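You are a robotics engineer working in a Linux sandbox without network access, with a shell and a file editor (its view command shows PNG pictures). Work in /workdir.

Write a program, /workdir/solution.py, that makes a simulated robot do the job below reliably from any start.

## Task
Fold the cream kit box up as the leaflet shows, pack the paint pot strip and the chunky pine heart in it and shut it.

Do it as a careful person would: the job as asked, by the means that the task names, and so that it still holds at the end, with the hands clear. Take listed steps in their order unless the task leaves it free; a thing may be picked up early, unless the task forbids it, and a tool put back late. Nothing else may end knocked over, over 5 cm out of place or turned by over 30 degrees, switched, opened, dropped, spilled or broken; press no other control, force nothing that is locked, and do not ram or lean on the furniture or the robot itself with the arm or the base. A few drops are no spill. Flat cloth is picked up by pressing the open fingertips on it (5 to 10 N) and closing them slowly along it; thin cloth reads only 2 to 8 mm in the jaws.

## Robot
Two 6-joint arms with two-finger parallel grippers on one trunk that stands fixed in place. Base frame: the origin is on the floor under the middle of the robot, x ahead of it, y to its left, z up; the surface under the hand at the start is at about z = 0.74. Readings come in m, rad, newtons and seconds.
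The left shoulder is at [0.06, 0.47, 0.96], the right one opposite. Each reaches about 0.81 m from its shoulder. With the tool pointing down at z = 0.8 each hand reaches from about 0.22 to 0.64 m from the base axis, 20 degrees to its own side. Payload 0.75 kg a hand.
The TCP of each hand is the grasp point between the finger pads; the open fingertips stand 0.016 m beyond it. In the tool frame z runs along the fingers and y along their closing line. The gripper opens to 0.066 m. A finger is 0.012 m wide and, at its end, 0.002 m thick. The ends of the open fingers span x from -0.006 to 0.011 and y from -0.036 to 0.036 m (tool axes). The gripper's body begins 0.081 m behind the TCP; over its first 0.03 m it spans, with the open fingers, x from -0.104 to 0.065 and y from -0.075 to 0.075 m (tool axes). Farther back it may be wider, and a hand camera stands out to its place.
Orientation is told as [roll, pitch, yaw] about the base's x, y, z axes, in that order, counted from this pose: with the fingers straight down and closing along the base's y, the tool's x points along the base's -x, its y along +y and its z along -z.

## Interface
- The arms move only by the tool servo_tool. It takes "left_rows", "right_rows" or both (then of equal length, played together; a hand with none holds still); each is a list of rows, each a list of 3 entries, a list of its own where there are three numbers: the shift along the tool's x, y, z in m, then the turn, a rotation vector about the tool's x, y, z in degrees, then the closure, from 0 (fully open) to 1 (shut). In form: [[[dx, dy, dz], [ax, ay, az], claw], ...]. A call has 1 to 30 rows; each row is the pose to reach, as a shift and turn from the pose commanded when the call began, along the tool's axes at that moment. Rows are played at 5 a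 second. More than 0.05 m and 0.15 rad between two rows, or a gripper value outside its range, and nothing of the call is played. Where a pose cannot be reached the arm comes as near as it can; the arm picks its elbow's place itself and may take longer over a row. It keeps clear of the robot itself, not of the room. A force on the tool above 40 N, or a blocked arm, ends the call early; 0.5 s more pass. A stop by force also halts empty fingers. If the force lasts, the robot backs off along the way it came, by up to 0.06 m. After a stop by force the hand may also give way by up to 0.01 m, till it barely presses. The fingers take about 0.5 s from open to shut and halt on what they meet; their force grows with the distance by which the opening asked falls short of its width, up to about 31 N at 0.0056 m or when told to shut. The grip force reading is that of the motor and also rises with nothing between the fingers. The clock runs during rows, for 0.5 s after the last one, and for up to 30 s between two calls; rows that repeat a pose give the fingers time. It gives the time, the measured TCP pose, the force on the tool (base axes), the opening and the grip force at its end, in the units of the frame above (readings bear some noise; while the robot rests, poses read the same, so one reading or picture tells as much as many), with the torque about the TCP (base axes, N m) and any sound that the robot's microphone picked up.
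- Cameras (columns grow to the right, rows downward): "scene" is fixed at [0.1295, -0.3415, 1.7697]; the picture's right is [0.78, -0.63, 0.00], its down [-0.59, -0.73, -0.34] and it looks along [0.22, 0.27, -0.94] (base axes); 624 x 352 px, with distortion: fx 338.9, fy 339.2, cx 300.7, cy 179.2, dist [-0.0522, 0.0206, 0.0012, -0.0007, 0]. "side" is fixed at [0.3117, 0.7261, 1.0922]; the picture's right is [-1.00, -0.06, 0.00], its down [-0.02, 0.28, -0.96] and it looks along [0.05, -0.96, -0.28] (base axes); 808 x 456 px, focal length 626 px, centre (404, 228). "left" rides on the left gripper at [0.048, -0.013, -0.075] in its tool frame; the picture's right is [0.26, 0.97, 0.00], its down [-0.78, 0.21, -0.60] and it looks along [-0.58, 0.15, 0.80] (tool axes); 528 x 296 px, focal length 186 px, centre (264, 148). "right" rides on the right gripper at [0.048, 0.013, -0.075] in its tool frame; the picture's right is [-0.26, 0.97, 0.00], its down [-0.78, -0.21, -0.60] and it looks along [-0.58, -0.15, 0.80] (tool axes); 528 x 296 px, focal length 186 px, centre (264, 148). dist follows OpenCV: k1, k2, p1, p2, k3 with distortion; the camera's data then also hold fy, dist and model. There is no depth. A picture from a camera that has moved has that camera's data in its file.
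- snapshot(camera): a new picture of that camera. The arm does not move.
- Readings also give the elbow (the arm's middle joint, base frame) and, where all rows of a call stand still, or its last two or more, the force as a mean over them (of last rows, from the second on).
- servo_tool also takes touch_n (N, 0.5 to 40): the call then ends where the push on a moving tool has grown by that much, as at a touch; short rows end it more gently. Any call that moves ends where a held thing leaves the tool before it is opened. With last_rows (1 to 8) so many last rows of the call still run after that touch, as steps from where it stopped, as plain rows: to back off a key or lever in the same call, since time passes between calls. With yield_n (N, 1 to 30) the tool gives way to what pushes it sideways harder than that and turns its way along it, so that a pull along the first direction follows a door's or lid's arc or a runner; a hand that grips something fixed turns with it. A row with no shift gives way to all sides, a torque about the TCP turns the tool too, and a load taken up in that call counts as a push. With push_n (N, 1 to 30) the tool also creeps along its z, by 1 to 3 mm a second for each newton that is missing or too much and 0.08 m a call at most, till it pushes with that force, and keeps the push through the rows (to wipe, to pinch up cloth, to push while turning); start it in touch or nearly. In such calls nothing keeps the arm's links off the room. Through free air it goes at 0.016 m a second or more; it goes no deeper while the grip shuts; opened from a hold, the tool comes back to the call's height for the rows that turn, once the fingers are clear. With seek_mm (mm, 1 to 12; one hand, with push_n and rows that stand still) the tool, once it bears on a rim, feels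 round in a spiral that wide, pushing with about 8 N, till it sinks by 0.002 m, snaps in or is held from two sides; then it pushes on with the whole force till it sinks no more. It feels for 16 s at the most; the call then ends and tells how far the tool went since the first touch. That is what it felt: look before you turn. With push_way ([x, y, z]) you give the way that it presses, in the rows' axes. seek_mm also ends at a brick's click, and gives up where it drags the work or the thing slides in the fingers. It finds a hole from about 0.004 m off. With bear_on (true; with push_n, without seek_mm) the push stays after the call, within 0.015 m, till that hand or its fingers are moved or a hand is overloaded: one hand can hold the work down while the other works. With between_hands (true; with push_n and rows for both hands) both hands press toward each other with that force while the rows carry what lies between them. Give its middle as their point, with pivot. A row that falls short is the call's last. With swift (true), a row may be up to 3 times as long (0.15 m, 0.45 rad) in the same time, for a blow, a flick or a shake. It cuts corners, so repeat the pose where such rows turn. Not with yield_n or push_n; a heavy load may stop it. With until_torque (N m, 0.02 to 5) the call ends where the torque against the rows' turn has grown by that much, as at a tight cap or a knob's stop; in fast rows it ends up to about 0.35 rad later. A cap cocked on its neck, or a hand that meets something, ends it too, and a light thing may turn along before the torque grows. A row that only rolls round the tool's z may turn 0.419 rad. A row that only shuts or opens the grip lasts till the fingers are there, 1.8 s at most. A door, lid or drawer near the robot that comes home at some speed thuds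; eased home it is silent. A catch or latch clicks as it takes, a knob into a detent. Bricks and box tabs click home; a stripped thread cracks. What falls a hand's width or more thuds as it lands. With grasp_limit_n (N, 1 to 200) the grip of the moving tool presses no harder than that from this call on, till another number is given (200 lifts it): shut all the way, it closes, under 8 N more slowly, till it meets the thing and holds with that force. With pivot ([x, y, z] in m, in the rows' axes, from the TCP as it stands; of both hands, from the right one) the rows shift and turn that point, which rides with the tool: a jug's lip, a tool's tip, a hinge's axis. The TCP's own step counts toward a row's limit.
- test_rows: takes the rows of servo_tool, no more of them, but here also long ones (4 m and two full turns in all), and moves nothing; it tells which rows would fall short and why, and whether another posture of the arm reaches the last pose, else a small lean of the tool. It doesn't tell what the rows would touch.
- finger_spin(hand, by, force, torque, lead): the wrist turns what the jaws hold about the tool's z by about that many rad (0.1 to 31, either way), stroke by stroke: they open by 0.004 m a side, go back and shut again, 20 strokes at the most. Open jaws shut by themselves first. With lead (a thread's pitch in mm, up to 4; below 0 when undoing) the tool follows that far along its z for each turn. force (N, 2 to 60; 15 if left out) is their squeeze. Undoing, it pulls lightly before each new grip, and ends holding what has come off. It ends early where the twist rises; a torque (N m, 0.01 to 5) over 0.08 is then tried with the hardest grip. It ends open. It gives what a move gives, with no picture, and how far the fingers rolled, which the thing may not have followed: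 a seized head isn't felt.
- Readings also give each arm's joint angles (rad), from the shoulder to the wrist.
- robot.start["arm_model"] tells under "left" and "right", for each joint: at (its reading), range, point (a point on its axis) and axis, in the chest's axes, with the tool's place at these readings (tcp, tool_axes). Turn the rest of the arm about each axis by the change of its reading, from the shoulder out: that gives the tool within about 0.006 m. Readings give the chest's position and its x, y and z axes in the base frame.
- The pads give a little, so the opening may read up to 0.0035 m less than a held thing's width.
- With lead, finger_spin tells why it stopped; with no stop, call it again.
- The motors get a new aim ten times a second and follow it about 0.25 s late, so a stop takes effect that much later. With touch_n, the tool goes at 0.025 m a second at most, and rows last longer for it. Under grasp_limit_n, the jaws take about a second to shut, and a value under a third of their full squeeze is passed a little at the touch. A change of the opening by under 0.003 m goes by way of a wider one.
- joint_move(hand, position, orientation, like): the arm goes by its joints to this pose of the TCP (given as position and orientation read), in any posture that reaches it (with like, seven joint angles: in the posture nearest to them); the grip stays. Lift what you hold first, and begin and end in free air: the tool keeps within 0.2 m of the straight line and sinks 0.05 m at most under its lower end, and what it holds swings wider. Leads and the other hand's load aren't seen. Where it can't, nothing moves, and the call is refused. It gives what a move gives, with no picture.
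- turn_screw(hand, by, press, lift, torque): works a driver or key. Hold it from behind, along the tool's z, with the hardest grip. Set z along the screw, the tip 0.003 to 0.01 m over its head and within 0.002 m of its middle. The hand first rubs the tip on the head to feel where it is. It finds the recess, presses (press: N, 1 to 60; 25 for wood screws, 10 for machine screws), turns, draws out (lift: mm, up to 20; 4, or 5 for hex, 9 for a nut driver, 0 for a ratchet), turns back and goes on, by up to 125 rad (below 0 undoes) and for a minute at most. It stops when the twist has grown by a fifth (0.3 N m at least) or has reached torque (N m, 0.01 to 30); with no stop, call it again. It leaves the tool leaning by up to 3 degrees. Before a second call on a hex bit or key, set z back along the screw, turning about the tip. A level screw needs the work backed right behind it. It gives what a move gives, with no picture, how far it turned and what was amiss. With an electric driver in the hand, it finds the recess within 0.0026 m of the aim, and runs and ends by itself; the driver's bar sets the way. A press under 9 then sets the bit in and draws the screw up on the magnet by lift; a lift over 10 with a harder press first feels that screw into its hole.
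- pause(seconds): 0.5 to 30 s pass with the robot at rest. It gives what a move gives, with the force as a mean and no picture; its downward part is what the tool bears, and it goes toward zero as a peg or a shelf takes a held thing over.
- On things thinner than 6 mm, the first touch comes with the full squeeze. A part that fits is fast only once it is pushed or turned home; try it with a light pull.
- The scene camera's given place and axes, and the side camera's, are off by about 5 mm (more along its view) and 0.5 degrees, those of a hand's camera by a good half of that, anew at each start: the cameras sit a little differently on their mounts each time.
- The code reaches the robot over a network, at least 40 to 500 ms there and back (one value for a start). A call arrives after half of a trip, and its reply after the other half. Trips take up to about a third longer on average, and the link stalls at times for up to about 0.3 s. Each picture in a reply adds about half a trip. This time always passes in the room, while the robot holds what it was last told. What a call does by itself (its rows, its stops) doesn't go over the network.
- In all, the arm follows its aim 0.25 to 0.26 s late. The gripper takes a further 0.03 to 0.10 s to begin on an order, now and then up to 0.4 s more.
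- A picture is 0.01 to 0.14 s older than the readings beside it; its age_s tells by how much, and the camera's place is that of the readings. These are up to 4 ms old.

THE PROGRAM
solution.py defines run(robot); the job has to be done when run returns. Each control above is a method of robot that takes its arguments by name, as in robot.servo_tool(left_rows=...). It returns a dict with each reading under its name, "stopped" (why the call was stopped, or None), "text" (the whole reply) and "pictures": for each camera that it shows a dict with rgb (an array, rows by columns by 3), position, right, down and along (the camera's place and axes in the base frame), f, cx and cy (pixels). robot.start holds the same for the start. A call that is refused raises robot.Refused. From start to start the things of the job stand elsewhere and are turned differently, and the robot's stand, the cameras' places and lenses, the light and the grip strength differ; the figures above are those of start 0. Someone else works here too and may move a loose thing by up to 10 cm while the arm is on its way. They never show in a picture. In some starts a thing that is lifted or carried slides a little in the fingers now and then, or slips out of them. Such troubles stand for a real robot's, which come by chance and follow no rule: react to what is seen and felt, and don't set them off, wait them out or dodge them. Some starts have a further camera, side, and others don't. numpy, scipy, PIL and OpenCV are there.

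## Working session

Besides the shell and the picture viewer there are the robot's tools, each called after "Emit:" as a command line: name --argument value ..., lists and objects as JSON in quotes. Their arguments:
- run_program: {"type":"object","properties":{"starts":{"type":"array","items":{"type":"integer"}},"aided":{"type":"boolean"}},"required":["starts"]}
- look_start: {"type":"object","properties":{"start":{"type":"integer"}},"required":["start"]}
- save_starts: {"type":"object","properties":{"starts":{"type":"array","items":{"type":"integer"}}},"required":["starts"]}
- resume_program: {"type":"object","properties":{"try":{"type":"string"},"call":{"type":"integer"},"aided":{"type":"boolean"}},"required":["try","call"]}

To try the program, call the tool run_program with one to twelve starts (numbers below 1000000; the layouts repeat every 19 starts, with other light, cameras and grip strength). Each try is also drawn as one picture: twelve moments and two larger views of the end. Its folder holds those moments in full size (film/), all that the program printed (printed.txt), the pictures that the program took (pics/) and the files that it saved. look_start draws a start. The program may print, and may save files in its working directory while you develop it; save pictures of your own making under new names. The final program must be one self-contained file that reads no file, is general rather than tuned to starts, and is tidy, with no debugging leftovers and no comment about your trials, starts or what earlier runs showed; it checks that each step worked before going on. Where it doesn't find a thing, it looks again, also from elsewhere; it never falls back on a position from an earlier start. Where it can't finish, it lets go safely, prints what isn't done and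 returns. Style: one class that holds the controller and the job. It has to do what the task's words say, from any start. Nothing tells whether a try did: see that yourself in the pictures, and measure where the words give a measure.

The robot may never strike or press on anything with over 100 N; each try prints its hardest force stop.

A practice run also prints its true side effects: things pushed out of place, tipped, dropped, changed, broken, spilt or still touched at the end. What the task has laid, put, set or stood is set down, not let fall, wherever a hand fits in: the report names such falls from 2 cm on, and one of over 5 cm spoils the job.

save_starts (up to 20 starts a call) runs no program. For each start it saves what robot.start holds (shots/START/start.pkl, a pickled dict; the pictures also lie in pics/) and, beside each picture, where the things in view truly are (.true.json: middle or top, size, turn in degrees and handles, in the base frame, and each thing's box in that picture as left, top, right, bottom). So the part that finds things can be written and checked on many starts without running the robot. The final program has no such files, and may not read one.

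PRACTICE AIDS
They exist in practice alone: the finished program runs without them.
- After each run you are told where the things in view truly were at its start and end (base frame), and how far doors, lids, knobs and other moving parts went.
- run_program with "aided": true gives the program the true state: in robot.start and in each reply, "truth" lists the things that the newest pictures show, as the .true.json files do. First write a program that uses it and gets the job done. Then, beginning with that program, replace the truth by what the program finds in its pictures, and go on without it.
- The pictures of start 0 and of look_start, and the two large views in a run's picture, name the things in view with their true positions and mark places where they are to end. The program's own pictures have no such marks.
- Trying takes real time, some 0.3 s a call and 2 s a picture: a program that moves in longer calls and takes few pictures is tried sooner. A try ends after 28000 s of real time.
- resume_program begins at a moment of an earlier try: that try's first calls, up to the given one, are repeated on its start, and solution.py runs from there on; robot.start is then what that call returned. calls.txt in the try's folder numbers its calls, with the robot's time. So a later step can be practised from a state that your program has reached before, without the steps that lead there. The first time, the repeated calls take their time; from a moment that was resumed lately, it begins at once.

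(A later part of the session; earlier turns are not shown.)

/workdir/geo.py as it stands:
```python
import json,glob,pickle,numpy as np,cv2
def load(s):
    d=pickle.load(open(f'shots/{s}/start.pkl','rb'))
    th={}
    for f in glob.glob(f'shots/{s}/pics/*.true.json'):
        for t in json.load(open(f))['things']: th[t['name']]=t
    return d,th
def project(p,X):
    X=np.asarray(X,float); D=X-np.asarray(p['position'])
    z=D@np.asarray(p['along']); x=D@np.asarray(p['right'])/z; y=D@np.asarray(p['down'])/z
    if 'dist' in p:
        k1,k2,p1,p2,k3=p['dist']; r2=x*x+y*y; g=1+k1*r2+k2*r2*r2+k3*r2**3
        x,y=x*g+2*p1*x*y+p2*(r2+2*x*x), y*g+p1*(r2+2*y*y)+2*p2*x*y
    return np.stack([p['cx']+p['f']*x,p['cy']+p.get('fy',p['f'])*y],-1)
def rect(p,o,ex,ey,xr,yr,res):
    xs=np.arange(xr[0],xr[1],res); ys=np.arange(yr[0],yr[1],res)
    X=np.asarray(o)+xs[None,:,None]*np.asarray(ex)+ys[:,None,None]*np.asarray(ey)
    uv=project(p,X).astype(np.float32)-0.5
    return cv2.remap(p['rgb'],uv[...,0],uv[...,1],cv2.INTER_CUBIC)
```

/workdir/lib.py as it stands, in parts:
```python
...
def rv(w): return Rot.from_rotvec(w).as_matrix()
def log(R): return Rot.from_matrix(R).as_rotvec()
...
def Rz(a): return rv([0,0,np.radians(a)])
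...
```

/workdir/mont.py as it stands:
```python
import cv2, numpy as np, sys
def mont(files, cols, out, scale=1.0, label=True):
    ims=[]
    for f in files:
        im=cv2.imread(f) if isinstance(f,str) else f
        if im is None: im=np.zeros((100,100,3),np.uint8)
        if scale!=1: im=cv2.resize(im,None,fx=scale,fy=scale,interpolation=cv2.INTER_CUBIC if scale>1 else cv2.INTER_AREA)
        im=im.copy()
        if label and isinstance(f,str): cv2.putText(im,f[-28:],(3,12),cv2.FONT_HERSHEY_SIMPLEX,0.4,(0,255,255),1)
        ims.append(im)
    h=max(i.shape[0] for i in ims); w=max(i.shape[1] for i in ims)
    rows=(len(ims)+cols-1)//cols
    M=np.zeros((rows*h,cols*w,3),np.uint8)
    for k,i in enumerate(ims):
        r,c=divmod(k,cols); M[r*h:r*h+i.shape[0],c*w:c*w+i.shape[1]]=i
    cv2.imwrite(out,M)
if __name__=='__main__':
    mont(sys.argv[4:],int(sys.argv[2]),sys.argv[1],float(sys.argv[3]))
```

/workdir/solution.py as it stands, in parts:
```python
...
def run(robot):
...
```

Emit:
run_program --starts '[10,9]' --aided true

```text
start 10: the program ran to its end; ended at 198 s after 136 calls; force stops 0; side effects: none; picture: runs/003_start10/film.png
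truly, at the start (base frame, m): cream kit box middle [0.382, -0.011, 0.741], turned -172.0 degrees; paint pot strip middle [0.355, 0.302, 0.752], turned -99.0 degrees; cream kit box inside top [0.382, -0.012, 0.742], turned -172.0 degrees; chunky pine heart middle [0.459, 0.251, 0.75], turned 147.0 degrees; cream kit box right side middle [0.28, -0.025, 0.741], turned to -0.0 degrees (shut 90.0, open 0.0); cream kit box back wall middle [0.396, -0.117, 0.741], turned to -0.0 degrees (shut 90.0, open 0.0); cream kit box right back ear middle [0.295, -0.13, 0.741], turned to 0.0 degrees (shut 90.0, open 0.0); cream kit box front wall middle [0.367, 0.095, 0.741], turned to -0.0 degrees (shut 90.0, open 0.0); cream kit box inner wall middle [0.359, 0.152, 0.741], turned to -0.0 degrees (shut 90.0, open 0.0); cream kit box right front ear middle [0.266, 0.081, 0.741], turned to -0.0 degrees (shut 90.0, open 0.0); cream kit box left side middle [0.484, 0.003, 0.741], turned to -0.0 degrees (shut 90.0, open 0.0); cream kit box wall top middle [0.363, 0.124, 0.741], turned to -0.0 degrees (shut 90.0, open 0.0); cream kit box left back ear middle [0.498, -0.102, 0.741], turned to 0.0 degrees (shut 90.0, open 0.0); cream kit box left front ear middle [0.469, 0.109, 0.741], turned to -0.0 degrees (shut 90.0, open 0.0); cream kit box lid middle [0.41, -0.218, 0.741], turned to 0.0 degrees (shut 90.0, open 0.0); blue sock middle [0.549, 0.345, 0.744], its own corners (two of the hem, then the upper outer ends) [[0.408, 0.382, 0.745], [0.541, 0.279, 0.745], [0.701, 0.352, 0.746], [0.674, 0.402, 0.747]], the middle of its top edge [0.521, 0.35, 0.741], 100% lying open
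truly, at the end (base frame, m): cream kit box middle [0.382, -0.011, 0.741], turned -172.0 degrees; paint pot strip middle [0.355, 0.302, 0.752], turned -99.0 degrees; cream kit box inside top [0.382, -0.012, 0.742], turned -172.0 degrees; chunky pine heart middle [0.459, 0.251, 0.75], turned 147.0 degrees; cream kit box front wall middle [0.367, 0.095, 0.741], turned to -0.0 degrees (shut 90.0, open 0.0); cream kit box wall top middle [0.363, 0.124, 0.741], turned to -0.0 degrees (shut 90.0, open 0.0); cream kit box right front ear middle [0.266, 0.081, 0.741], turned to -0.0 degrees (shut 90.0, open 0.0); cream kit box inner wall middle [0.359, 0.152, 0.741], turned to -0.0 degrees (shut 90.0, open 0.0); cream kit box right side middle [0.28, -0.025, 0.741], turned to -0.0 degrees (shut 90.0, open 0.0); cream kit box left front ear middle [0.469, 0.109, 0.741], turned to -0.0 degrees (shut 90.0, open 0.0); cream kit box left side middle [0.484, 0.003, 0.741], turned to -0.0 degrees (shut 90.0, open 0.0); cream kit box right lid wing middle [0.319, -0.235, 0.741], turned to 0.0 degrees (shut 90.0, open 0.0); cream kit box back wall middle [0.396, -0.117, 0.741], turned to -0.0 degrees (shut 90.0, open 0.0); cream kit box lid flap middle [0.424, -0.316, 0.741], turned to 0.0 degrees (shut 90.0, open 0.0); cream kit box right back ear middle [0.295, -0.13, 0.741], turned to 0.0 degrees (shut 90.0, open 0.0); cream kit box lid middle [0.41, -0.218, 0.741], turned to 0.0 degrees (shut 90.0, open 0.0)
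truly, parts that move: cream kit box right side turns from 90 (shut) to 0 (open) degrees: -0 at the start, -0 to -0 on the way, -0 at the end; cream kit box back wall turns from 90 (shut) to 0 (open) degrees: -0 at the start, -0 to -0 on the way, -0 at the end; cream kit box right back ear turns from 90 (shut) to 0 (open) degrees: 0 at the start, 0 to 0 on the way, 0 at the end; cream kit box front wall turns from 90 (shut) to 0 (open) degrees: -0 at the start, -0 to -0 on the way, -0 at the end; cream kit box inner wall turns from 90 (shut) to 0 (open) degrees: -0 at the start, -0 to -0 on the way, -0 at the end; cream kit box right front ear turns from 90 (shut) to 0 (open) degrees: -0 at the start, -0 to -0 on the way, -0 at the end; cream kit box left side turns from 90 (shut) to 0 (open) degrees: -0 at the start, -0 to -0 on the way, -0 at the end; cream kit box wall top turns from 90 (shut) to 0 (open) degrees: -0 at the start, -0 to -0 on the way, -0 at the end
1.4  0.6  0.1] [-0.2  0.2  0.4] [ 0.07  1.58 -0.95  0.22  0.76 -0.4 ]
right [-0.4  0.3  2.8] [0.1 0.2 0. ] [ 0.1 -0.2 -0.3] [-0.02 -0.08 -0.29  0.12  0.38  0.06]
right [-0.7 -0.5  3.4] [0.1 0.  0.1] [-0.2  0.1  0.4] [ 0.05 -0.56  0.33  0.02  0.06 -0.06]
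right [-0.6 -1.3 -8.1] [-0.6  0.6 -0.2] [ 0.2 -0.1  0.1] [-0.13  0.81  0.16  0.16 -0.15  0.  ]
right [-0.2 -1.2  2.6] [ 0.3 -0.1  0.3] [-0.1  0.  -0. ] [-0.04 -0.62  0.63 -0.02 -0.3  -0.26]
left [ 1.   0.8 -0.2] [ 0.5 -0.2  0.2] [ 0.4  0.4 -0.5] [-0.02  0.43 -0.68 -0.5   0.67  0.32]
left [  0.6   1.9 -13.3] [ 1.6  0.4 -0.2] [-0.4 -0.1 -0.2] [ 0.06  1.85 -1.21 -1.1   0.71  0.66]
left [  1.5   0.5 -11. ] [ 1.1  0.8 -0.1] [-0.2 -0.2  0.2] [-0.12  1.59 -1.02 -0.34  0.92  0.16]
left [-0.7  0.6 -2. ] [ 0.3 -0.1  0.1] [ 0.1 -0.3  0.3] [ 0.12  0.1   0.06 -0.47  0.02  0.5 ]
left [-0.6  0.8  0.6] [0.2 0.1 0.3] [-1.  -0.6 -0.5] [ 0.16 -0.01 -0.05 -0.18  0.4   0.48]
left [  1.1   2.1 -11.5] [ 1.2  0.4 -0.1] [-0.5 -0.7  0.1] [-0.02  1.69 -0.74 -0.34  0.26 -0.05]
left [ 2.4  2.5 -2.3] [ 0.6 -0.   0.5] [0.2 0.3 0.3] [-0.22  0.33 -0.23 -0.27  0.58  0.07]
left [ 0.3  0.2 -1. ] [ 0.7 -0.2 -0.2] [ 0.1 -0.2  0.1] [ 0.15  0.74 -1.23 -0.52  0.98 -0.24]
left [ -0.1   0.7 -12.2] [1.2 0.2 0.1] [ 0.3  0.3 -0.1] [ 0.1   1.49 -0.42 -0.52  0.04  0.45]
left [ 2.6 -1.3  0.4] [ 0.2 -0.1 -0.4] [ 0.3  0.5 -0.2] [-0.15  1.89 -3.74 -0.16  1.74 -1.13]
left [ 1.3 -0.2 -9.9] [1.3 0.6 0.1] [-0.4 -0.1 -0.2] [ 0.12  1.66 -1.07 -0.79  0.73  0.82]
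left [2.2 2.5 0.2] [ 0.4 -0.1  0.2] [-0.8 -0.2 -0.7] [-0.1  -0.02  0.09 -0.42  0.27  0.11]
left [  1.9   3.5 -12.9] [1.3 0.2 0.2] [-0.1 -0.8  1.2] [-0.15  1.49 -0.47 -0.47  0.19  0.11]
left [1.4 0.7 1. ] [ 0.  -0.2  0. ] [0.3 0.1 0.4] [-0.12 -0.07 -0.12 -0.21  0.16 -0.01]
left [  2.    2.3 -16.9] [1.4 0.6 0. ] [0.1 0.1 0.1] [-0.17  2.09 -1.11 -0.47  0.59  0.08]
left [ 0.8  0.2 -1.5] [ 0.4 -0.   0.2] [ 0.2  0.3 -0.3] [-0.05  0.6  -0.82 -0.13  0.67 -0.08]
left [ 0.7 -0.1 -0.1] [ 0.5 -0.2 -0.3] [-0.1 -0.1 -0.1] [ 0.11  0.47 -0.77 -0.43  0.6  -0.35]
left [ -1.4   1.8 -18. ] [ 2.1  0.5 -0.2] [0.8 0.2 0.3] [ 0.19  1.99 -0.69 -0.87  0.48  0.59]
left [  0.6   2.  -11.9] [1.5 0.5 0.2] [-0.2 -0.8  0.9] [ 0.    1.71 -1.05 -0.12  0.77 -0.15]
left [  1.7   1.1 -12. ] [ 1.4  0.2 -0.3] [ 0.4  0.7 -0.4] [-0.13  1.72 -0.75 -0.47  0.44 -0.23]
left [ 1.2 -0.4  2.3] [ 0.4 -0.5 -0.4] [ 0.2  0.3 -0.2] [ 0.05  0.15 -0.91 -0.91  0.67  0.34]
left [ 1.1  1.  -0.1] [ 0.4  0.  -0.4] [0.2 0.1 0.6] [-0.15 -0.02 -0.07 -0.01  0.17 -0.6 ]

start 9: the program ran to its end; ended at 161 s after 136 calls; force stops 0; side effects: none; picture: runs/003_start9/film.png
truly, at the start (base frame, m): cream kit box middle [0.316, -0.032, 0.741], turned 169.0 degrees; paint pot strip middle [0.411, 0.261, 0.752], turned -72.0 degrees; cream kit box inside top [0.316, -0.034, 0.742], turned 169.0 degrees; chunky pine heart middle [0.313, 0.252, 0.75], turned 165.0 degrees; cream kit box right side middle [0.215, -0.013, 0.741], turned to -0.0 degrees (shut 90.0, open 0.0); cream kit box front wall middle [0.336, 0.073, 0.741], turned to -0.0 degrees (shut 90.0, open 0.0); cream kit box back wall middle [0.296, -0.137, 0.741], turned to -0.0 degrees (shut 90.0, open 0.0); cream kit box left side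 middle [0.417, -0.051, 0.741], turned to -0.0 degrees (shut 90.0, open 0.0); cream kit box right back ear middle [0.196, -0.118, 0.741], turned to 0.0 degrees (shut 90.0, open 0.0); cream kit box wall top middle [0.341, 0.102, 0.741], turned to -0.0 degrees (shut 90.0, open 0.0); cream kit box inner wall middle [0.347, 0.13, 0.741], turned to 0.0 degrees (shut 90.0, open 0.0); cream kit box left front ear middle [0.437, 0.054, 0.741], turned to -0.0 degrees (shut 90.0, open 0.0); cream kit box left back ear middle [0.397, -0.156, 0.741], turned to 0.0 degrees (shut 90.0, open 0.0); blue sock middle [0.549, 0.345, 0.744], its own corners (two of the hem, then the upper outer ends) [[0.408, 0.382, 0.745], [0.541, 0.279, 0.745], [0.701, 0.352, 0.746], [0.674, 0.402, 0.747]], the middle of its top edge [0.521, 0.35, 0.741], 100% lying open; cream kit box lid middle [0.277, -0.238, 0.741], turned to 0.0 degrees (shut 90.0, open 0.0); cream kit box right lid wing middle [0.186, -0.224, 0.741], turned to 0.0 degrees (shut 90.0, open 0.0)
truly, at the end (base frame, m): cream kit box middle [0.316, -0.032, 0.741], turned 169.0 degrees; paint pot strip middle [0.411, 0.261, 0.752], turned -72.0 degrees; cream kit box inside top [0.316, -0.034, 0.742], turned 169.0 degrees; chunky pine heart middle [0.313, 0.252, 0.75], turned 165.0 degrees; cream kit box wall top middle [0.341, 0.102, 0.741], turned to -0.0 degrees (shut 90.0, open 0.0); cream kit box front wall middle [0.336, 0.073, 0.741], turned to -0.0 degrees (shut 90.0, open 0.0); cream kit box inner wall middle [0.347, 0.13, 0.741], turned to 0.0 degrees (shut 90.0, open 0.0); cream kit box right front ear middle [0.235, 0.092, 0.741], turned to -0.0 degrees (shut 90.0, open 0.0); cream kit box left front ear middle [0.437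, 0.054, 0.741], turned to -0.0 degrees (shut 90.0, open 0.0); cream kit box right side middle [0.215, -0.013, 0.741], turned to -0.0 degrees (shut 90.0, open 0.0); cream kit box left side middle [0.417, -0.051, 0.741], turned to -0.0 degrees (shut 90.0, open 0.0); cream kit box lid flap middle [0.259, -0.334, 0.741], turned to 0.0 degrees (shut 90.0, open 0.0); cream kit box left lid wing middle [0.368, -0.259, 0.741], turned to 0.0 degrees (shut 90.0, open 0.0); cream kit box lid middle [0.277, -0.238, 0.741], turned to 0.0 degrees (shut 90.0, open 0.0); cream kit box back wall middle [0.296, -0.137, 0.741], turned to -0.0 degrees (shut 90.0, open 0.0); cream kit box right lid wing middle [0.186, -0.224, 0.741], turned to 0.0 degrees (shut 90.0, open 0.0)
truly, parts that move: cream kit box right side turns from 90 (shut) to 0 (open) degrees: -0 at the start, -0 to -0 on the way, -0 at the end; cream kit box front wall turns from 90 (shut) to 0 (open) degrees: -0 at the start, -0 to -0 on the way, -0 at the end; cream kit box back wall turns from 90 (shut) to 0 (open) degrees: -0 at the start, -0 to -0 on the way, -0 at the end; cream kit box left side turns from 90 (shut) to 0 (open) degrees: -0 at the start, -0 to -0 on the way, -0 at the end; cream kit box right back ear turns from 90 (shut) to 0 (open) degrees: 0 at the start, 0 to 0 on the way, 0 at the end; cream kit box wall top turns from 90 (shut) to 0 (open) degrees: -0 at the start, -0 to -0 on the way, -0 at the end; cream kit box inner wall turns from 90 (shut) to 0 (open) degrees: 0 at the start, 0 to 0 on the way, 0 at the end; cream kit box left front ear turns from 90 (shut) to 0 (open) degrees: -0 at the start, -0 to -0 on the way, -0 at the end
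0.7] [-0.04 -0.73  0.49  0.18 -0.03 -0.17]
right [-0.7  1.2 -4.3] [ 0.1  0.4 -0.2] [-0.1 -0.5 -0.3] [ 0.02  0.63  0.09  0.72 -0.43 -0.32]
right [ 0.1 -0.2  3.3] [ 0.1  0.  -0.2] [0.1 0.2 0.6] [-0.07 -0.34 -0.14  0.09  0.32  0.22]
right [ 1.4 -1.2  2.7] [ 0.3 -0.2  0.1] [-0.6  0.1  0. ] [-0.11 -0.6   0.56 -0.08 -0.38 -0.05]
right [-1.   0.9 -5.2] [-0.6  0.3  0.3] [ 0.1 -0.2  0.2] [ 0.12  0.74 -0.16  0.05 -0.04 -0.09]
left [ 0.   2.8 -1.5] [ 0.5 -0.3  0.2] [ 0.5 -0.3  0.4] [ 0.03 -0.19  0.61 -0.57 -0.14  0.41]
left [ 0.9  1.7 -1.9] [ 0.7 -0.1 -0.3] [-0.3 -0.6  0.1] [-0.02  0.32 -0.26 -0.23  0.29 -0.57]
left [  0.4   3.5 -15.9] [ 2.   0.4 -0.6] [0.3 0.3 0.1] [-0.02  2.06 -0.88 -0.72  0.76 -0.39]
left [ 1.8  1.4 -2.1] [ 0.8 -0.2 -0.1] [ 0.3 -0.3  0.2] [-0.05  1.09 -1.7  -0.52  1.06 -0.42]
left [ -0.4   3.  -15.3] [ 1.8  0.1 -0.3] [ 0.7  0.5 -0.2] [ 0.03  1.78 -0.65 -1.24  0.35  0.74]
left [ -0.7   1.4 -11.8] [ 1.5  0.3 -0.4] [-0.2 -0.4  0.1] [ 0.09  1.33 -0.28 -0.4   0.38 -0.25]
left [ 1.2  2.  -2.1] [ 0.6 -0.   0. ] [ 0.  -0.2 -0.1] [-0.1   0.28 -0.16 -0.33  0.37  0.03]
left [  2.1   3.7 -11.4] [1.5 0.3 0. ] [-0.5  0.  -0.1] [-0.2   1.59 -0.44 -0.42  0.39  0.02]
left [ 1.6  2.8 -1.4] [ 0.4 -0.2  0.2] [0.5 0.  0.3] [-0.16 -0.17  0.58 -0.41 -0.11  0.18]
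left [  1.1   1.3 -13.8] [1.6 0.1 0.3] [0.3 0.4 0.4] [ 0.04  1.78 -0.63 -0.74  0.25  0.49]
left [ 0.9  0.2 -2.8] [ 0.5 -0.1 -0.3] [-0.8 -0.3  0.4] [ 0.05  0.52 -0.52 -0.19  0.26 -0.38]
left [  1.3   1.5 -10.9] [ 1.5 -0.1 -0.1] [ 0.1  0.5 -0. ] [ 0.08  1.32 -0.27 -1.21  0.1   0.66]
left [ 1.3  2.  -2.4] [ 0.7 -0.   0.2] [ 0.3  0.  -0.1] [-0.13  0.38 -0.32 -0.29  0.62  0.11]
left [  2.4   4.3 -14.2] [ 1.6 -0.   0.4] [-0.  -0.2 -0.2] [-0.2   1.7  -0.28 -0.59  0.18  0.42]
left [ 0.8  2.1 -0.6] [ 0.4 -0.4  0.3] [ 0.2 -0.4  0.1] [ 0.03 -0.01  0.2  -0.59  0.06  0.6 ]
left [  1.2   3.6 -17.4] [ 2.   0.6 -0.3] [0.5 0.5 0.1] [-0.25  1.98 -0.81 -0.33  0.93 -0.34]
left [ 2.2  1.5 -1.2] [ 0.6 -0.1 -0.1] [-0.1 -0.1  0.3] [-0.13  0.37 -0.44 -0.33  0.51 -0.27]
left [ -0.2   2.2 -17.1] [ 1.8  0.1 -0.2] [ 0.3 -0.   0.1] [ 0.1   1.84 -0.48 -0.74  0.34  0.18]
left [  1.8   4.  -13.4] [1.9 0.3 0.4] [ 0.5 -0.   0.8] [-0.25  1.8  -0.76 -0.28  0.76 -0.07]
left [  1.9   3.8 -13.7] [ 2.  -0.1 -0.1] [ 0.1  0.2 -0.2] [-0.09  1.73 -0.43 -0.73  0.7   0.03]
left [ 0.8 -0.1 -2.9] [ 0.8 -0.5 -0.5] [-0.2 -0.2  0.3] [ 0.17  0.55 -0.85 -1.28  0.53  0.55]
left [ 0.9  1.7 -2.1] [ 0.6 -0.3 -0.3] [ 0.4  0.3 -0.1] [-0.02  0.25  0.08 -0.5   0.24 -0.24]
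```

```bash
cd /workdir; cat > vis.py <<'E'
import numpy as np, cv2
from lib import *
from geo import project, rect
# box frame: x to the box's right side (toward robot), y toward lid, z up. mm
HALF=[(0,-191),(25,-191),(25,-193),(61,-193),(61,-191),(70.5,-191),(73,-139),(76,-133),(76,-80.6),(78,-78),(78,-136),(118,-136),(128,-116),(128,-78),(129,-77),
      (129,77),(128,78),(128,116),(118,136),(78,136),(78,78),(76,80.6),(76,133),(72,138),(84,141),(100,156),(111,173),(117,189),(117,262),(72,279),(72,286),(68,286),(57,330),(0,330)]
SEG=[((25,-191),(0,-191)),((61,-193),(25,-193)),((73,-139),(70.5,-191)),((118,-136),(78,-136)),((128,-116),(118,-136)),((128,-78),(128,-116)),((129,77),(129,-77)),((128,116),(128,78)),((118,136),(128,116)),((78,136),(118,136)),((117,262),(117,189)),((72,279),(117,262)),((57,330),(68,286)),((0,330),(57,330))]
def samples(segs,step=5):
    P=[];N=[];I=[]
    for i,(a,b) in enumerate(segs):
        for m in(1,-1):
            A=np.array(a,float)*[m,1];B=np.array(b,float)*[m,1];L=np.linalg.norm(B-A);d=(B-A)/L
            n=np.array([-d[1],d[0]])*m
            for t in np.arange(3,L-2.9,step): P.append(A+d*t);N.append(n);I.append((i,t/L))
    P=np.array(P)/1000;N=np.array(N)
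    return np.c_[P,np.zeros(len(P))],np.c_[N,np.zeros(len(P))],np.array(I)
def feat(rgb):
    f=np.log(rgb.astype(np.float32)+8)
    return f[...,2]-f[...,0], f.mean(-1)
def cam(p): return np.array(p['position']),Rot.from_matrix(np.stack([p['right'],p['down'],p['along']],1)).as_matrix()
def withcam(p,c,R): return {**p,'position':c,'right':R[:,0],'down':R[:,1],'along':R[:,2]}
def search(p,F,X,N,rng):
    ch,lum=F
    u=project(p,X)-0.5; T=np.cross([0,0,1],N); t=project(p,X+T*1e-3)-0.5-u; t/=np.linalg.norm(t,axis=1)[:,None]
    n=np.c_[-t[:,1],t[:,0]]; n*=np.sign(((project(p,X+N*1e-3)-0.5-u)*n).sum(1))[:,None]
    s=np.arange(-rng-3,rng+3.01,0.5)
    prof=0;L=0
    for k in(-1.5,0,1.5):
        g=(u[:,None]+s[None,:,None]*n[:,None]+k*t[:,None]).astype(np.float32)
        prof=prof+cv2.remap(ch,g[...,0],g[...,1],cv2.INTER_LINEAR,borderValue=np.nan)/3
        L=L+cv2.remap(lum,g[...,0],g[...,1],cv2.INTER_LINEAR,borderValue=np.nan)/3
    w=4
    c=np.cumsum(np.nan_to_num(np.c_[np.zeros(len(u)),prof]),1)
    d=(2*c[:,w:-w]-c[:,:-2*w]-c[:,2*w:])/w
    ss=(s[w-1:-w]+0.25)
    bad=cv2.dilate((~(L>np.log(75))).astype(np.uint8),np.ones((1,13),np.uint8))[:,w-1:-w]>0
    d[bad]=0
    k=np.clip(d.argmax(1),1,d.shape[1]-2); i=np.arange(len(u)); a,b,cc=d[i,k-1],d[i,k],d[i,k+1]
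    off=ss[k]+0.5*np.clip(0.5*(a-cc)/np.minimum(a-2*b+cc,-1e-6),-1,1)
    ok=(b>0.06)&(a>0)&(cc>0)&((X-p['position'])@np.array(p['along'])>0.02)
    return u+0.5+off[:,None]*n,n,ok
def fitcam(p,X,N,ranges=(22,14,8,4,3,3)):
    F=feat(p['rgb']); c,R=cam(p); o=X.mean(0)
    for rg in ranges:
        m,n,ok=search(withcam(p,c,R),F,X,N,rg)
        if ok.sum()<25: return None
        for it in range(6):
            def res(x): return ((project(withcam(p,c+x[:3],rv(x[3:])@R),X[ok])-m[ok])*n[ok]).sum(1)
            r=res(np.zeros(6)); Jm=np.stack([(res(np.eye(6)[k]*1e-5)-r)/1e-5 for k in range(6)],1)
            w=1/(1+(r/max(0.5,rg/5))**2); H=Jm.T@(Jm*w[:,None])
            x=-np.linalg.solve(H+np.diag([1e4]*3+[3e2]*3)*rg/3,Jm.T@(w*r)); c=c+x[:3];R=rv(x[3:])@R
    return c,R,r,ok,np.sqrt(np.diag(np.linalg.inv(H)))*0.4
E
cat > t.py <<'E'
from vis import *
from mont import mont
D=pickle.load(open('runs/003_start10/log.pkl','rb'))
P,N,I=samples(SEG)
b=[t for t in D['start']['truth'] if t['name']=='cream kit box'][0]
B=Rz(b['yaw']);o=np.r_[b['centre'][:2],0.7415];X=P@B.T+o;N=N@B.T
out=[];ims=[];rects=[]
for k,e in enumerate(D['log']):
    p=e['pic'];f=fitcam(p,X,N)
    if f is None: print(k,'fail');continue
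    c,R,r,ok,sd=f;c0,Rc=cam(p);h=e['cam']
    pm=np.array(e['state'][h+'_position'])
    dR=R@Rc.T; tip=c+dR@(pm-c0)
    if k%2==0: print(k,h,ok.sum(),(abs(r)<1).sum(),round(np.median(abs(r)),2),np.round((tip-pm)*1000,1),np.round(np.degrees(log(dR)),1),np.round(sd[:3]*1000,1))
    q=withcam(p,c,R)
    if (abs(r)<1).sum()>90:
        im=rect(q,o,B[:,1],B[:,0],(-0.21,0.35),(-0.14,0.14),0.0003).astype(np.float32); im[im.mean(-1)<70]=np.nan; rects.append(im)
m=np.nanmedian(np.array(rects),0); m=np.nan_to_num(m).astype(np.uint8)[...,::-1].copy()
for mm in(1,-1):
    for a in HALF: cv2.circle(m,(int((a[1]/1000+0.21)/0.0003*16),int((mm*a[0]/1000+0.14)/0.0003*16)),24,(0,0,255),-1,cv2.LINE_AA,4)
cv2.imwrite('v/a.png',m)
E
python3 t.py 2>&1 | grep -v Warn
```

```text
Shell command timed out.
Tool interaction exceeded 880.0 seconds.
```

View /workdir/v/a.png

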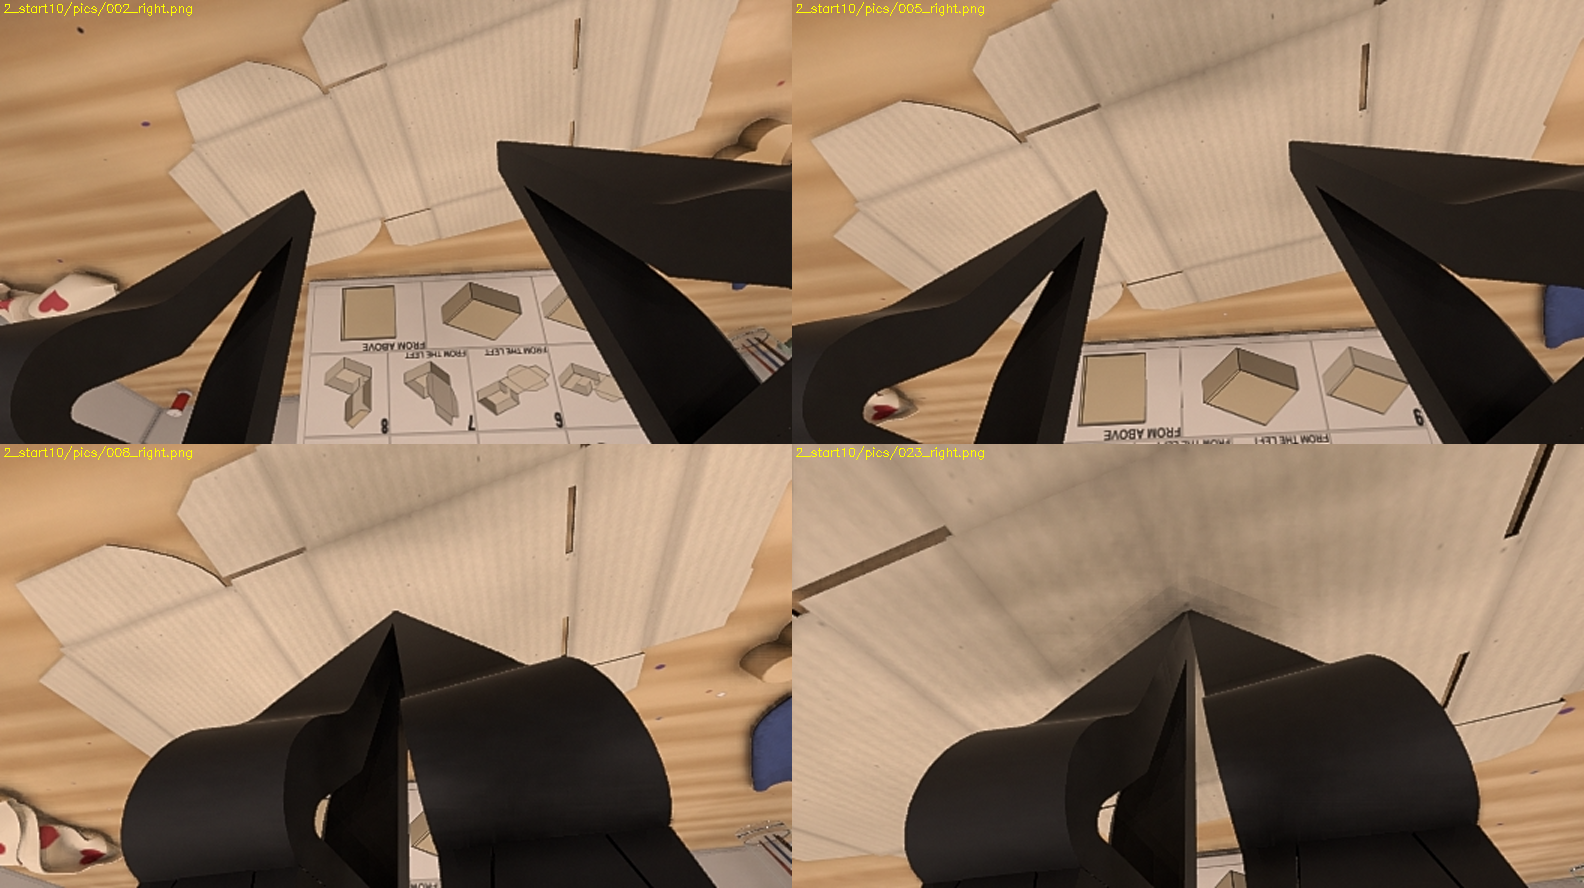

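```bash

```

```text
(no output)
```

```bash
cd /workdir; pkill -f t.py; free -m | head -2; python3 - <<'E'
s=open('t.py').read()
s=s.replace("im[im.mean(-1)<70]=np.nan; rects.append(im)","w=cv2.erode((im.mean(-1)>70).astype(np.float32),np.ones((15,15)))[...,None]; S=S+im*w; W=W+w")
s=s.replace("rects=[]","S=0;W=1e-6").replace("m=np.nanmedian(np.array(rects),0);","m=S/W;")
open('t.py','w').write(s)
E
time timeout 200 python3 t.py 2>&1 | grep -v Warn
```

```text
               total        used        free      shared  buff/cache   available
Mem:            3984         242        3832          13          66        3742
0 right 91 91 0.19 [ 9.1 -1.2 -3.2] [ 2.2 -0.9  5.4] [1.6 0.9 0.4]
2 right 97 97 0.21 [ 5.   0.9 -7.6] [ 1.7 -0.8  5.4] [1.5 0.9 0.5]
4 right 101 101 0.17 [-1.3  7.  -5.8] [ 0.7 -2.6  4.3] [1.  0.9 0.2]
6 right 83 83 0.17 [ 2.1  1.7 -8. ] [ 1.9 -0.7  5.3] [1.3 0.7 0.3]
8 right 95 95 0.16 [ 7.7 -0.9 -4.3] [ 2.4 -1.2  5. ] [1.7 1.  0.4]
10 right 109 106 0.18 [-0.2  4.3 -7.9] [ 1.1 -2.2  4.5] [0.3 0.3 0.2]
12 right 84 80 0.12 [ 4.9  0.5 -6.4] [ 1.7 -0.5  5.1] [0.9 0.9 0.3]
14 right 83 83 0.13 [ 4.1  6.3 -3.5] [-0.2 -2.1  3. ] [0.7 0.4 0.4]
16 right 85 85 0.18 [ 1.8  5.8 -4.4] [-2.7  1.2  4.4] [3.2 2.5 0.7]
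18 right 87 81 0.18 [ 0.7  3.5 -7.1] [ 2.3 -1.9  3.8] [1.1 0.8 0.2]
20 right 115 113 0.14 [ 2.3  6.8 -5.8] [ 0.3 -0.3  4.9] [0.9 0.4 0.3]
22 left 132 132 0.11 [-6.5 -5.9 -2.6] [-3.1  0.1  0.7] [0.4 0.4 0.1]
24 left 80 79 0.21 [  5.1 -13.6   4.4] [-1.8  0.7  2.5] [1.1 2.2 0.4]
26 left 103 101 0.15 [-3.6 -7.1 -1.9] [-3.5 -0.2  0.5] [0.5 0.5 0.3]
28 left 127 127 0.17 [-6.7 -6.1 -3.4] [-2.6  1.1 -0.3] [0.6 0.4 0.4]
30 left 135 135 0.14 [-5.6 -5.2 -1.9] [-3.  -0.4  1. ] [0.6 0.6 0.2]
32 left 129 125 0.2 [-2.5 -7.7  1.7] [-2.8 -0.6  1.9] [0.3 0.3 0.3]
34 left 105 105 0.2 [-5.3 -5.7 -0.7] [-2.8  0.5  0.7] [0.4 0.3 0.2]
36 left 90 90 0.14 [-1.4 -6.9  0.2] [-3.5  0.1  0.6] [0.9 0.6 0.5]
38 left 80 79 0.11 [-6.1 -7.6 -4.8] [-3.3  0.9 -0.2] [3.  3.4 0.3]
40 left 120 120 0.15 [-6.1 -4.7 -5.1] [-3.   0.8 -0. ] [0.8 0.4 0.4]
42 left 110 108 0.13 [-0.7 -7.1  2.5] [-2.4 -0.4  2.3] [0.9 0.5 0.4]
real	0m4.271s
user	0m4.094s
sys	0m0.615s
```

View /workdir/v/a.png

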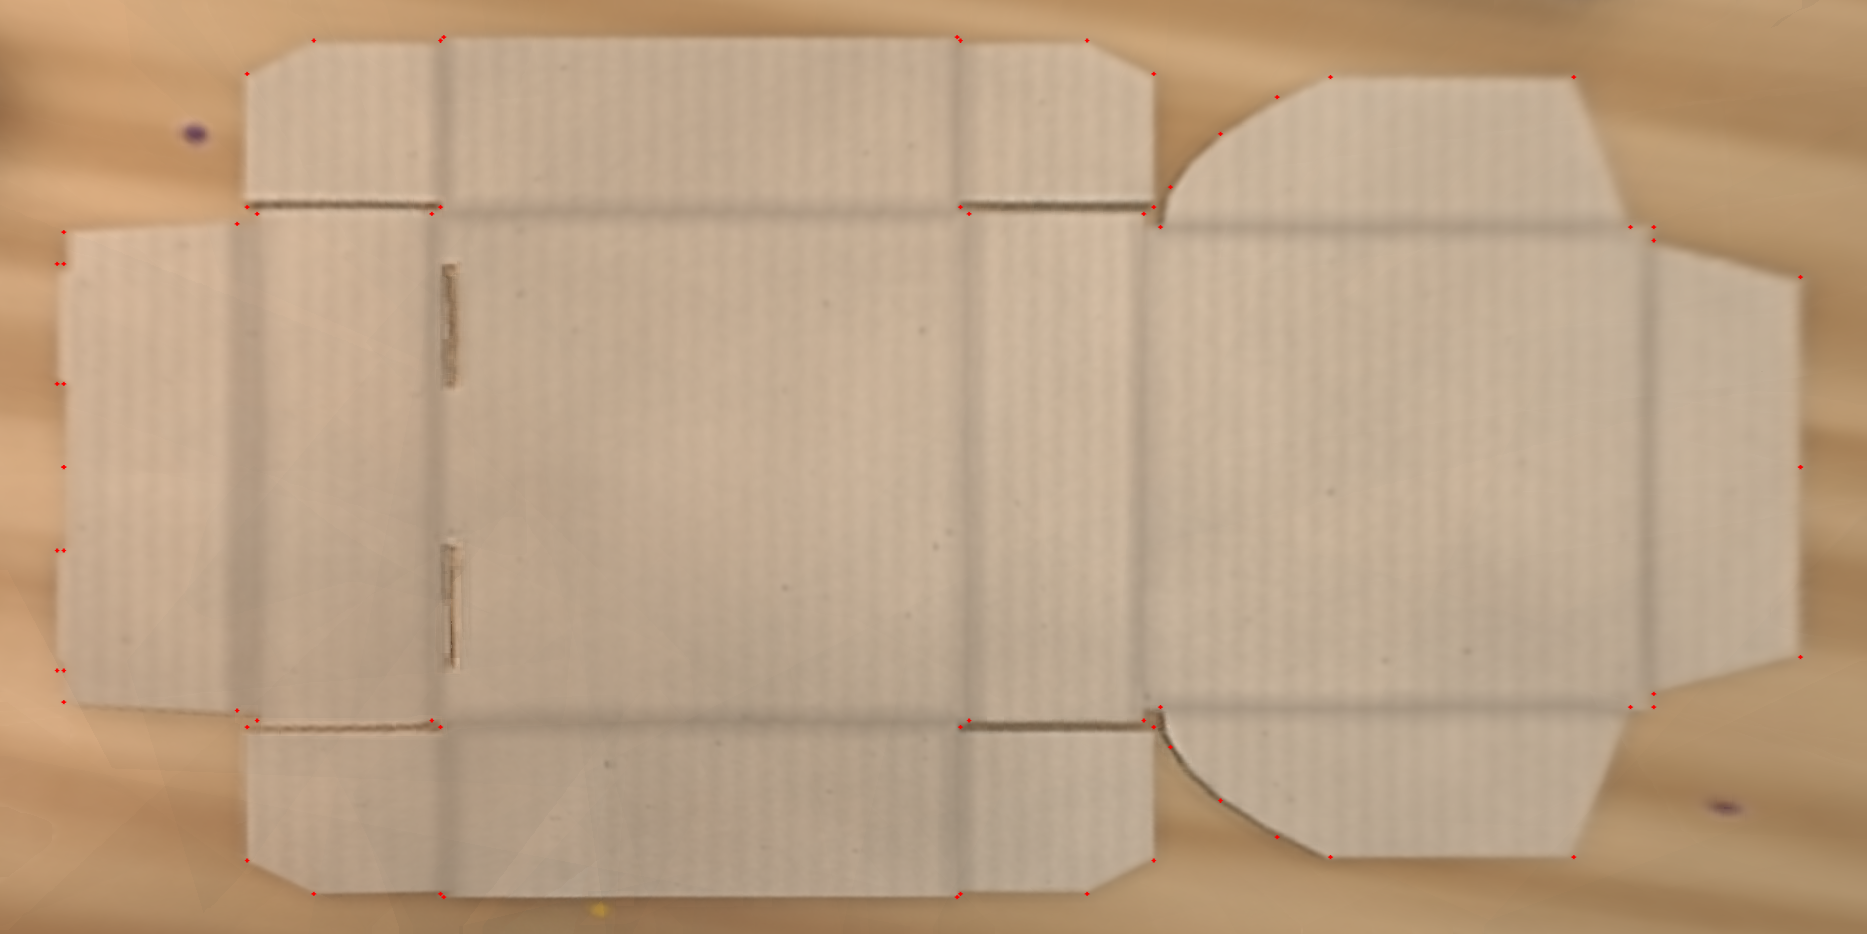

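```bash
cd /workdir; cat > t2.py <<'E'
from vis import *
from scipy.optimize import least_squares
import sys
P,N0,I=samples(SEG+[((84,141),(100,156)),((100,156),(111,173))][:0])
def grav(k,q):
    p,R,Pj,A=k.fk(q,True)
    ms=[(1,0.8,(Pj[1]*0.3+Pj[2]*0.7)),(2,0.35,Pj[2]*0.5+Pj[3]*0.5),(3,0.4,Pj[3]*0.5+Pj[4]*0.5),(4,0.12,Pj[4]*0.5+Pj[5]*0.5),(5,0.55,p+R@[-0.015,0,-0.11])]
    return np.array([sum(np.cross(c-Pj[i],[0,0,-9.81*m])@A[i] for j,m,c in ms if j>=i) for i in range(6)])
for run in('runs/003_start10','runs/003_start9'):
  D=pickle.load(open(run+'/log.pkl','rb'))
  b=[t for t in D['start']['truth'] if t['name']=='cream kit box'][0]
  B=Rz(b['yaw']);o=np.r_[b['centre'][:2],0.7415];X=P@B.T+o;N=N0@B.T
  for h in('right','left'):
    k=Kin(D['start'],h);obs=[]
    for e in D['log']:
        if e['cam']!=h: continue
        p=e['pic'];f=fitcam(p,X,N)
        if f is None: continue
        m,n,ok=search(withcam(p,f[0],f[1]),feat(p['rgb']),X,N,2)
        q=np.array(e['state'][h+'_joint angles'])[J]
        obs.append((p,q,k.fk(q),grav(k,q),X[ok],m[ok],n[ok]))
    def res(x,each=False):
        out=[]
        for p,q,(p0,Rk),g,Xs,m,n in obs:
            p1,R1=k.fk(q+x[:6]+x[6:12]*g); dR=R1@Rk.T; c,R=cam(p)
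            c=p1+dR@(c-p0)+R1@x[12:15]; R=dR@R@rv(x[15:18])
            c=rv(x[21:24])@(c-o)+o+x[18:21];R=rv(x[21:24])@R
            out.append(((project({**withcam(p,c,R),'f':p['f']*(1+x[24])},Xs)-m)*n).sum(1))
        return out if each else np.concatenate(out)
    for name,free in(('off',[*range(6),*range(12,18),18,19,23]),('off+sag',[*range(6),7,8,9,10,*range(12,18),18,19,23]),('all',[*range(6),7,8,9,10,*range(12,25)])):
        def F(y):
            x=np.zeros(25);x[free]=y;return np.r_[res(x),x[18:20]/0.0005,x[23]/0.005,x[12:15]/0.003,x[15:18]/0.005]
        s=least_squares(F,np.zeros(len(free)),loss='soft_l1',f_scale=0.5,x_scale=0.01,max_nfev=30);x=np.zeros(25);x[free]=s.x
        print(run[-7:],h,name,'med',np.round(np.median(abs(res(x))),3),'worst',np.round(max(np.median(abs(r)) for r in res(x,True)),2),'off',np.round(np.degrees(x[:6]),1),'sag',np.round(np.degrees(x[7:11]),2),'cam',np.round(x[12:15]*1e3,1),np.round(np.degrees(x[15:18]),1),'base',np.round(x[18:21]*1e3,1),np.round(np.degrees(x[21:24]),1),round(x[24],3))
print(obs[0][3])
E
time timeout 500 python3 t2.py
```

```text
start10 right off med 0.275 worst 0.46 off [ 0.5  0.4 -0.3 -0.1 -1.6 -4.7] sag [0. 0. 0. 0.] cam [ 0.3 -2.   5.5] [-0.   0.1  0.1] base [-0.6 -3.4  0. ] [ 0.   0.  -0.5] 0.0
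start10 right off+sag med 0.279 worst 0.55 off [ 0.5  0.3 -0.2 -0.  -1.7 -4.7] sag [ 0.01 -0.03  0.04  0.41] cam [ 0.3 -1.9  5.8] [-0.   0.1  0. ] base [-0.6 -3.5  0. ] [ 0.   0.  -0.5] 0.0
start10 right all med 0.263 worst 0.44 off [ 0.3  1.4 -0.5  0.1 -1.7 -4.6] sag [-0.01  0.    0.37  0.69] cam [ 1.  -1.8  5. ] [-0.1  0.1  0. ] base [-0.4 -1.   8.3] [ 0.5 -0.8 -0.2] 0.008
start10 left off med 0.236 worst 0.68 off [ 0.6  0.1 -0.2  1.8 -2.6 -0.2] sag [0. 0. 0. 0.] cam [ 0.9 -1.7  3. ] [0.2 0.1 0. ] base [-0.6  7.5  0. ] [0.  0.  1.2] 0.0
start10 left off+sag med 0.229 worst 0.7 off [ 0.6 -0.3 -0.   1.8 -2.6 -0.2] sag [ 0.02  0.01  0.26 -0.04] cam [ 0.8 -1.7  3.7] [0.2 0.1 0. ] base [-0.5  6.6  0. ] [0.  0.  1.2] 0.0
start10 left all med 0.227 worst 0.69 off [ 0.6  0.3 -0.3  1.8 -2.7 -0.2] sag [0.   0.03 0.41 0.19] cam [ 0.9 -1.7  4.2] [0.2 0.1 0. ] base [-0.5  6.9  4.1] [-0.2 -0.   1.2] 0.001
_start9 right off med 0.283 worst 0.5 off [ 1.8  0.2 -0.2 -4.9 -0.  -5.4] sag [0. 0. 0. 0.] cam [-0.2  3.9  1.8] [ 0.5 -0.  -0. ] base [0.1 3.  0. ] [ 0.   0.  -0.5] 0.0
_start9 right off+sag med 0.256 worst 0.51 off [ 1.9  1.2 -1.  -5.   0.1 -5.4] sag [-0.07  0.05 -0.01 -0.33] cam [0.2 3.8 1.3] [0.4 0.  0. ] base [0.  0.2 0. ] [ 0.   0.  -0.6] 0.0
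_start9 right all med 0.262 worst 0.48 off [ 1.9  1.5 -1.2 -5.   0.2 -5.4] sag [-0.09  0.1  -0.06 -0.48] cam [0.8 4.2 0.5] [ 0.3  0.  -0. ] base [0.  0.2 1. ] [ 0.2  0.2 -0.6] 0.003
_start9 left off med 0.283 worst 0.52 off [-0.7 -0.1  0.2  2.2 -0.2  0.5] sag [0. 0. 0. 0.] cam [-3.2  3.8  9.2] [0.2 0.1 0. ] base [-0.1  2.2  0. ] [ 0.   0.  -0.3] 0.0
_start9 left off+sag med 0.265 worst 0.61 off [-0.8 -0.8  0.9  2.2 -0.3  0.6] sag [ 0.06 -0.07  0.01 -0.15] cam [-3.2  3.8  9.5] [0.2 0.2 0.1] base [-0.   0.3  0. ] [ 0.   0.  -0.4] 0.0
_start9 left all med 0.243 worst 0.57 off [-0.8  0.9  0.2  2.3 -0.5  0.7] sag [-0.01 -0.    0.42  0.36] cam [-3.4  3.9 11. ] [0.2 0.1 0.1] base [-0.1  0.4 10.9] [-0.5 -0.4 -0.5] 0.002
[ 0.00000000e+00  8.49161736e+00  3.26010859e+00  4.08175764e-03
  9.45173321e-02 -7.34837080e-03]
real	0m17.131s
user	0m31.309s
sys	0m0.214s
```

```bash
cd /workdir; cat > t3.py <<'E'
from vis import *
exec(open('t2.py').read().split("for run in")[0].split("P,N0")[1].split("\n",1)[1])
for run in('runs/003_start10','runs/003_start9'):
  D=pickle.load(open(run+'/log.pkl','rb'))
  for h in('right','left'):
    k=Kin(D['start'],h);Q=[];E=[];S=[];G=[];prev=None
    for e in D['log']:
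        if e['cam']!=h: continue
        q=np.array(e['state'][h+'_joint angles'])[J]; p,R=e['cmd'][h]
        qm,_=k.ik(np.array(e['state'][h+'_position']),ori(e['state'][h+'_orientation']),q)
        qc,_=k.ik(p,R,q)
        if prev is not None:
            qb,_=k.ik(p+(prev[0]-p)*0.15,R@rv(log(R.T@prev[1])*0.15),qc)
            E.append(qm-qc);S.append(qc-qb);G.append(grav(k,q))
        prev=(p,R)
    E=np.degrees(E);S=np.degrees(S);G=np.array(G)
    print(run,h)
    for j in range(6):
        ok=abs(S[:,j])>0.4; A=np.c_[np.ones(ok.sum()),np.sign(S[ok,j])]
        if j in(1,2): A=np.c_[A,G[ok,j]-G[:,j].mean(),(G[ok,j]-G[:,j].mean())*np.sign(S[ok,j])]
        if j in(3,4): A=np.c_[A,G[ok,j]]
        x=np.linalg.lstsq(A,E[ok,j],rcond=None)[0]; print('  ',j,ok.sum(),np.round(x,2),'rms',np.round(np.std(E[ok,j]-A@x),2),'G',np.round([G[:,j].min(),G[:,j].mean(),G[:,j].max()],1))
E
timeout 300 python3 t3.py
python3 - <<'E'
from mont import *
from vis import *
ims=[]
for s in(10,9,4):
  d=pickle.load(open(f'shots/{s}/start.pkl','rb'))
  for h in('left','right'):
    p=d['pictures'][h]; R=ori(d[h+'_orientation']); t=np.array(d[h+'_position'])
    im=cv2.resize(p['rgb'][70:170,170:360,::-1],None,fx=4,fy=4,interpolation=cv2.INTER_CUBIC)
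    im=(255*(im/255.)**0.6).astype(np.uint8)
    for y in(-0.033,0.033):
      for x in(-0.006,0.006):
        u=project(p,t+R@[x,y,0.016]); cv2.circle(im,(int((u[0]-170)*4),int((u[1]-70)*4)),2,(0,0,255),-1)
    ims.append(im)
mont(ims,2,'v/a.png',0.9)
E
```

```text
runs/003_start10 right
   0 17 [ 0.   -0.06] rms 0.11 G [0. 0. 0.]
   1 17 [ 0.33 -0.8   0.32 -0.01] rms 0.38 G [6.6 7.7 9.1]
   2 19 [ 0.19 -0.48 -2.2   2.31] rms 0.55 G [2.8 3.2 3.4]
   3 19 [ 0.05 -0.09  0.53] rms 0.19 G [-0.2  0.1  0.3]
   4 20 [ 0.18 -0.11 -0.83] rms 0.36 G [-0.1  0.1  0.2]
   5 21 [-0.08 -0.16] rms 0.24 G [-0.1 -0.   0. ]
runs/003_start10 left
   0 16 [-0.01 -0.1 ] rms 0.1 G [0. 0. 0.]
   1 16 [ 0.86 -0.99  0.92  0.63] rms 0.27 G [7.  8.2 9.1]
   2 18 [-0.75 -0.23 -1.19  0.36] rms 0.85 G [3.  3.3 3.4]
   3 18 [-0.5  -0.15  1.19] rms 0.11 G [-0.3  0.   0.3]
   4 19 [ 0.61 -0.07 -0.47] rms 0.39 G [0.  0.1 0.3]
   5 21 [ 0.04 -0.2 ] rms 0.4 G [-0.  0.  0.]
runs/003_start9 right
   0 17 [ 0.   -0.09] rms 0.07 G [0. 0. 0.]
   1 16 [ 0.12 -0.77  0.17  0.06] rms 0.11 G [5.6 6.8 8.3]
   2 19 [ 0.12 -0.35 -0.56  0.88] rms 0.19 G [2.5 3.  3.3]
   3 20 [ 0.16 -0.05 -0.12] rms 0.25 G [-0.2  0.   0.3]
   4 18 [ 0.04 -0.21 -0.81] rms 0.19 G [-0.1  0.1  0.2]
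   5 21 [-0.07 -0.17] rms 0.21 G [-0.1  0.   0. ]
runs/003_start9 left
   0 17 [-0.01 -0.1 ] rms 0.07 G [0. 0. 0.]
   1 18 [ 0.97 -0.92  0.47  0.06] rms 0.21 G [6.6 8.1 9.2]
   2 19 [-0.37 -0.28 -1.15  0.33] rms 0.46 G [2.9 3.2 3.4]
   3 19 [-0.7  -0.21  0.83] rms 0.15 G [-0.2  0.1  0.3]
   4 18 [ 0.45 -0.08 -0.35] rms 0.32 G [-0.   0.1  0.3]
   5 20 [ 0.05 -0.21] rms 0.34 G [-0. -0.  0.]
```

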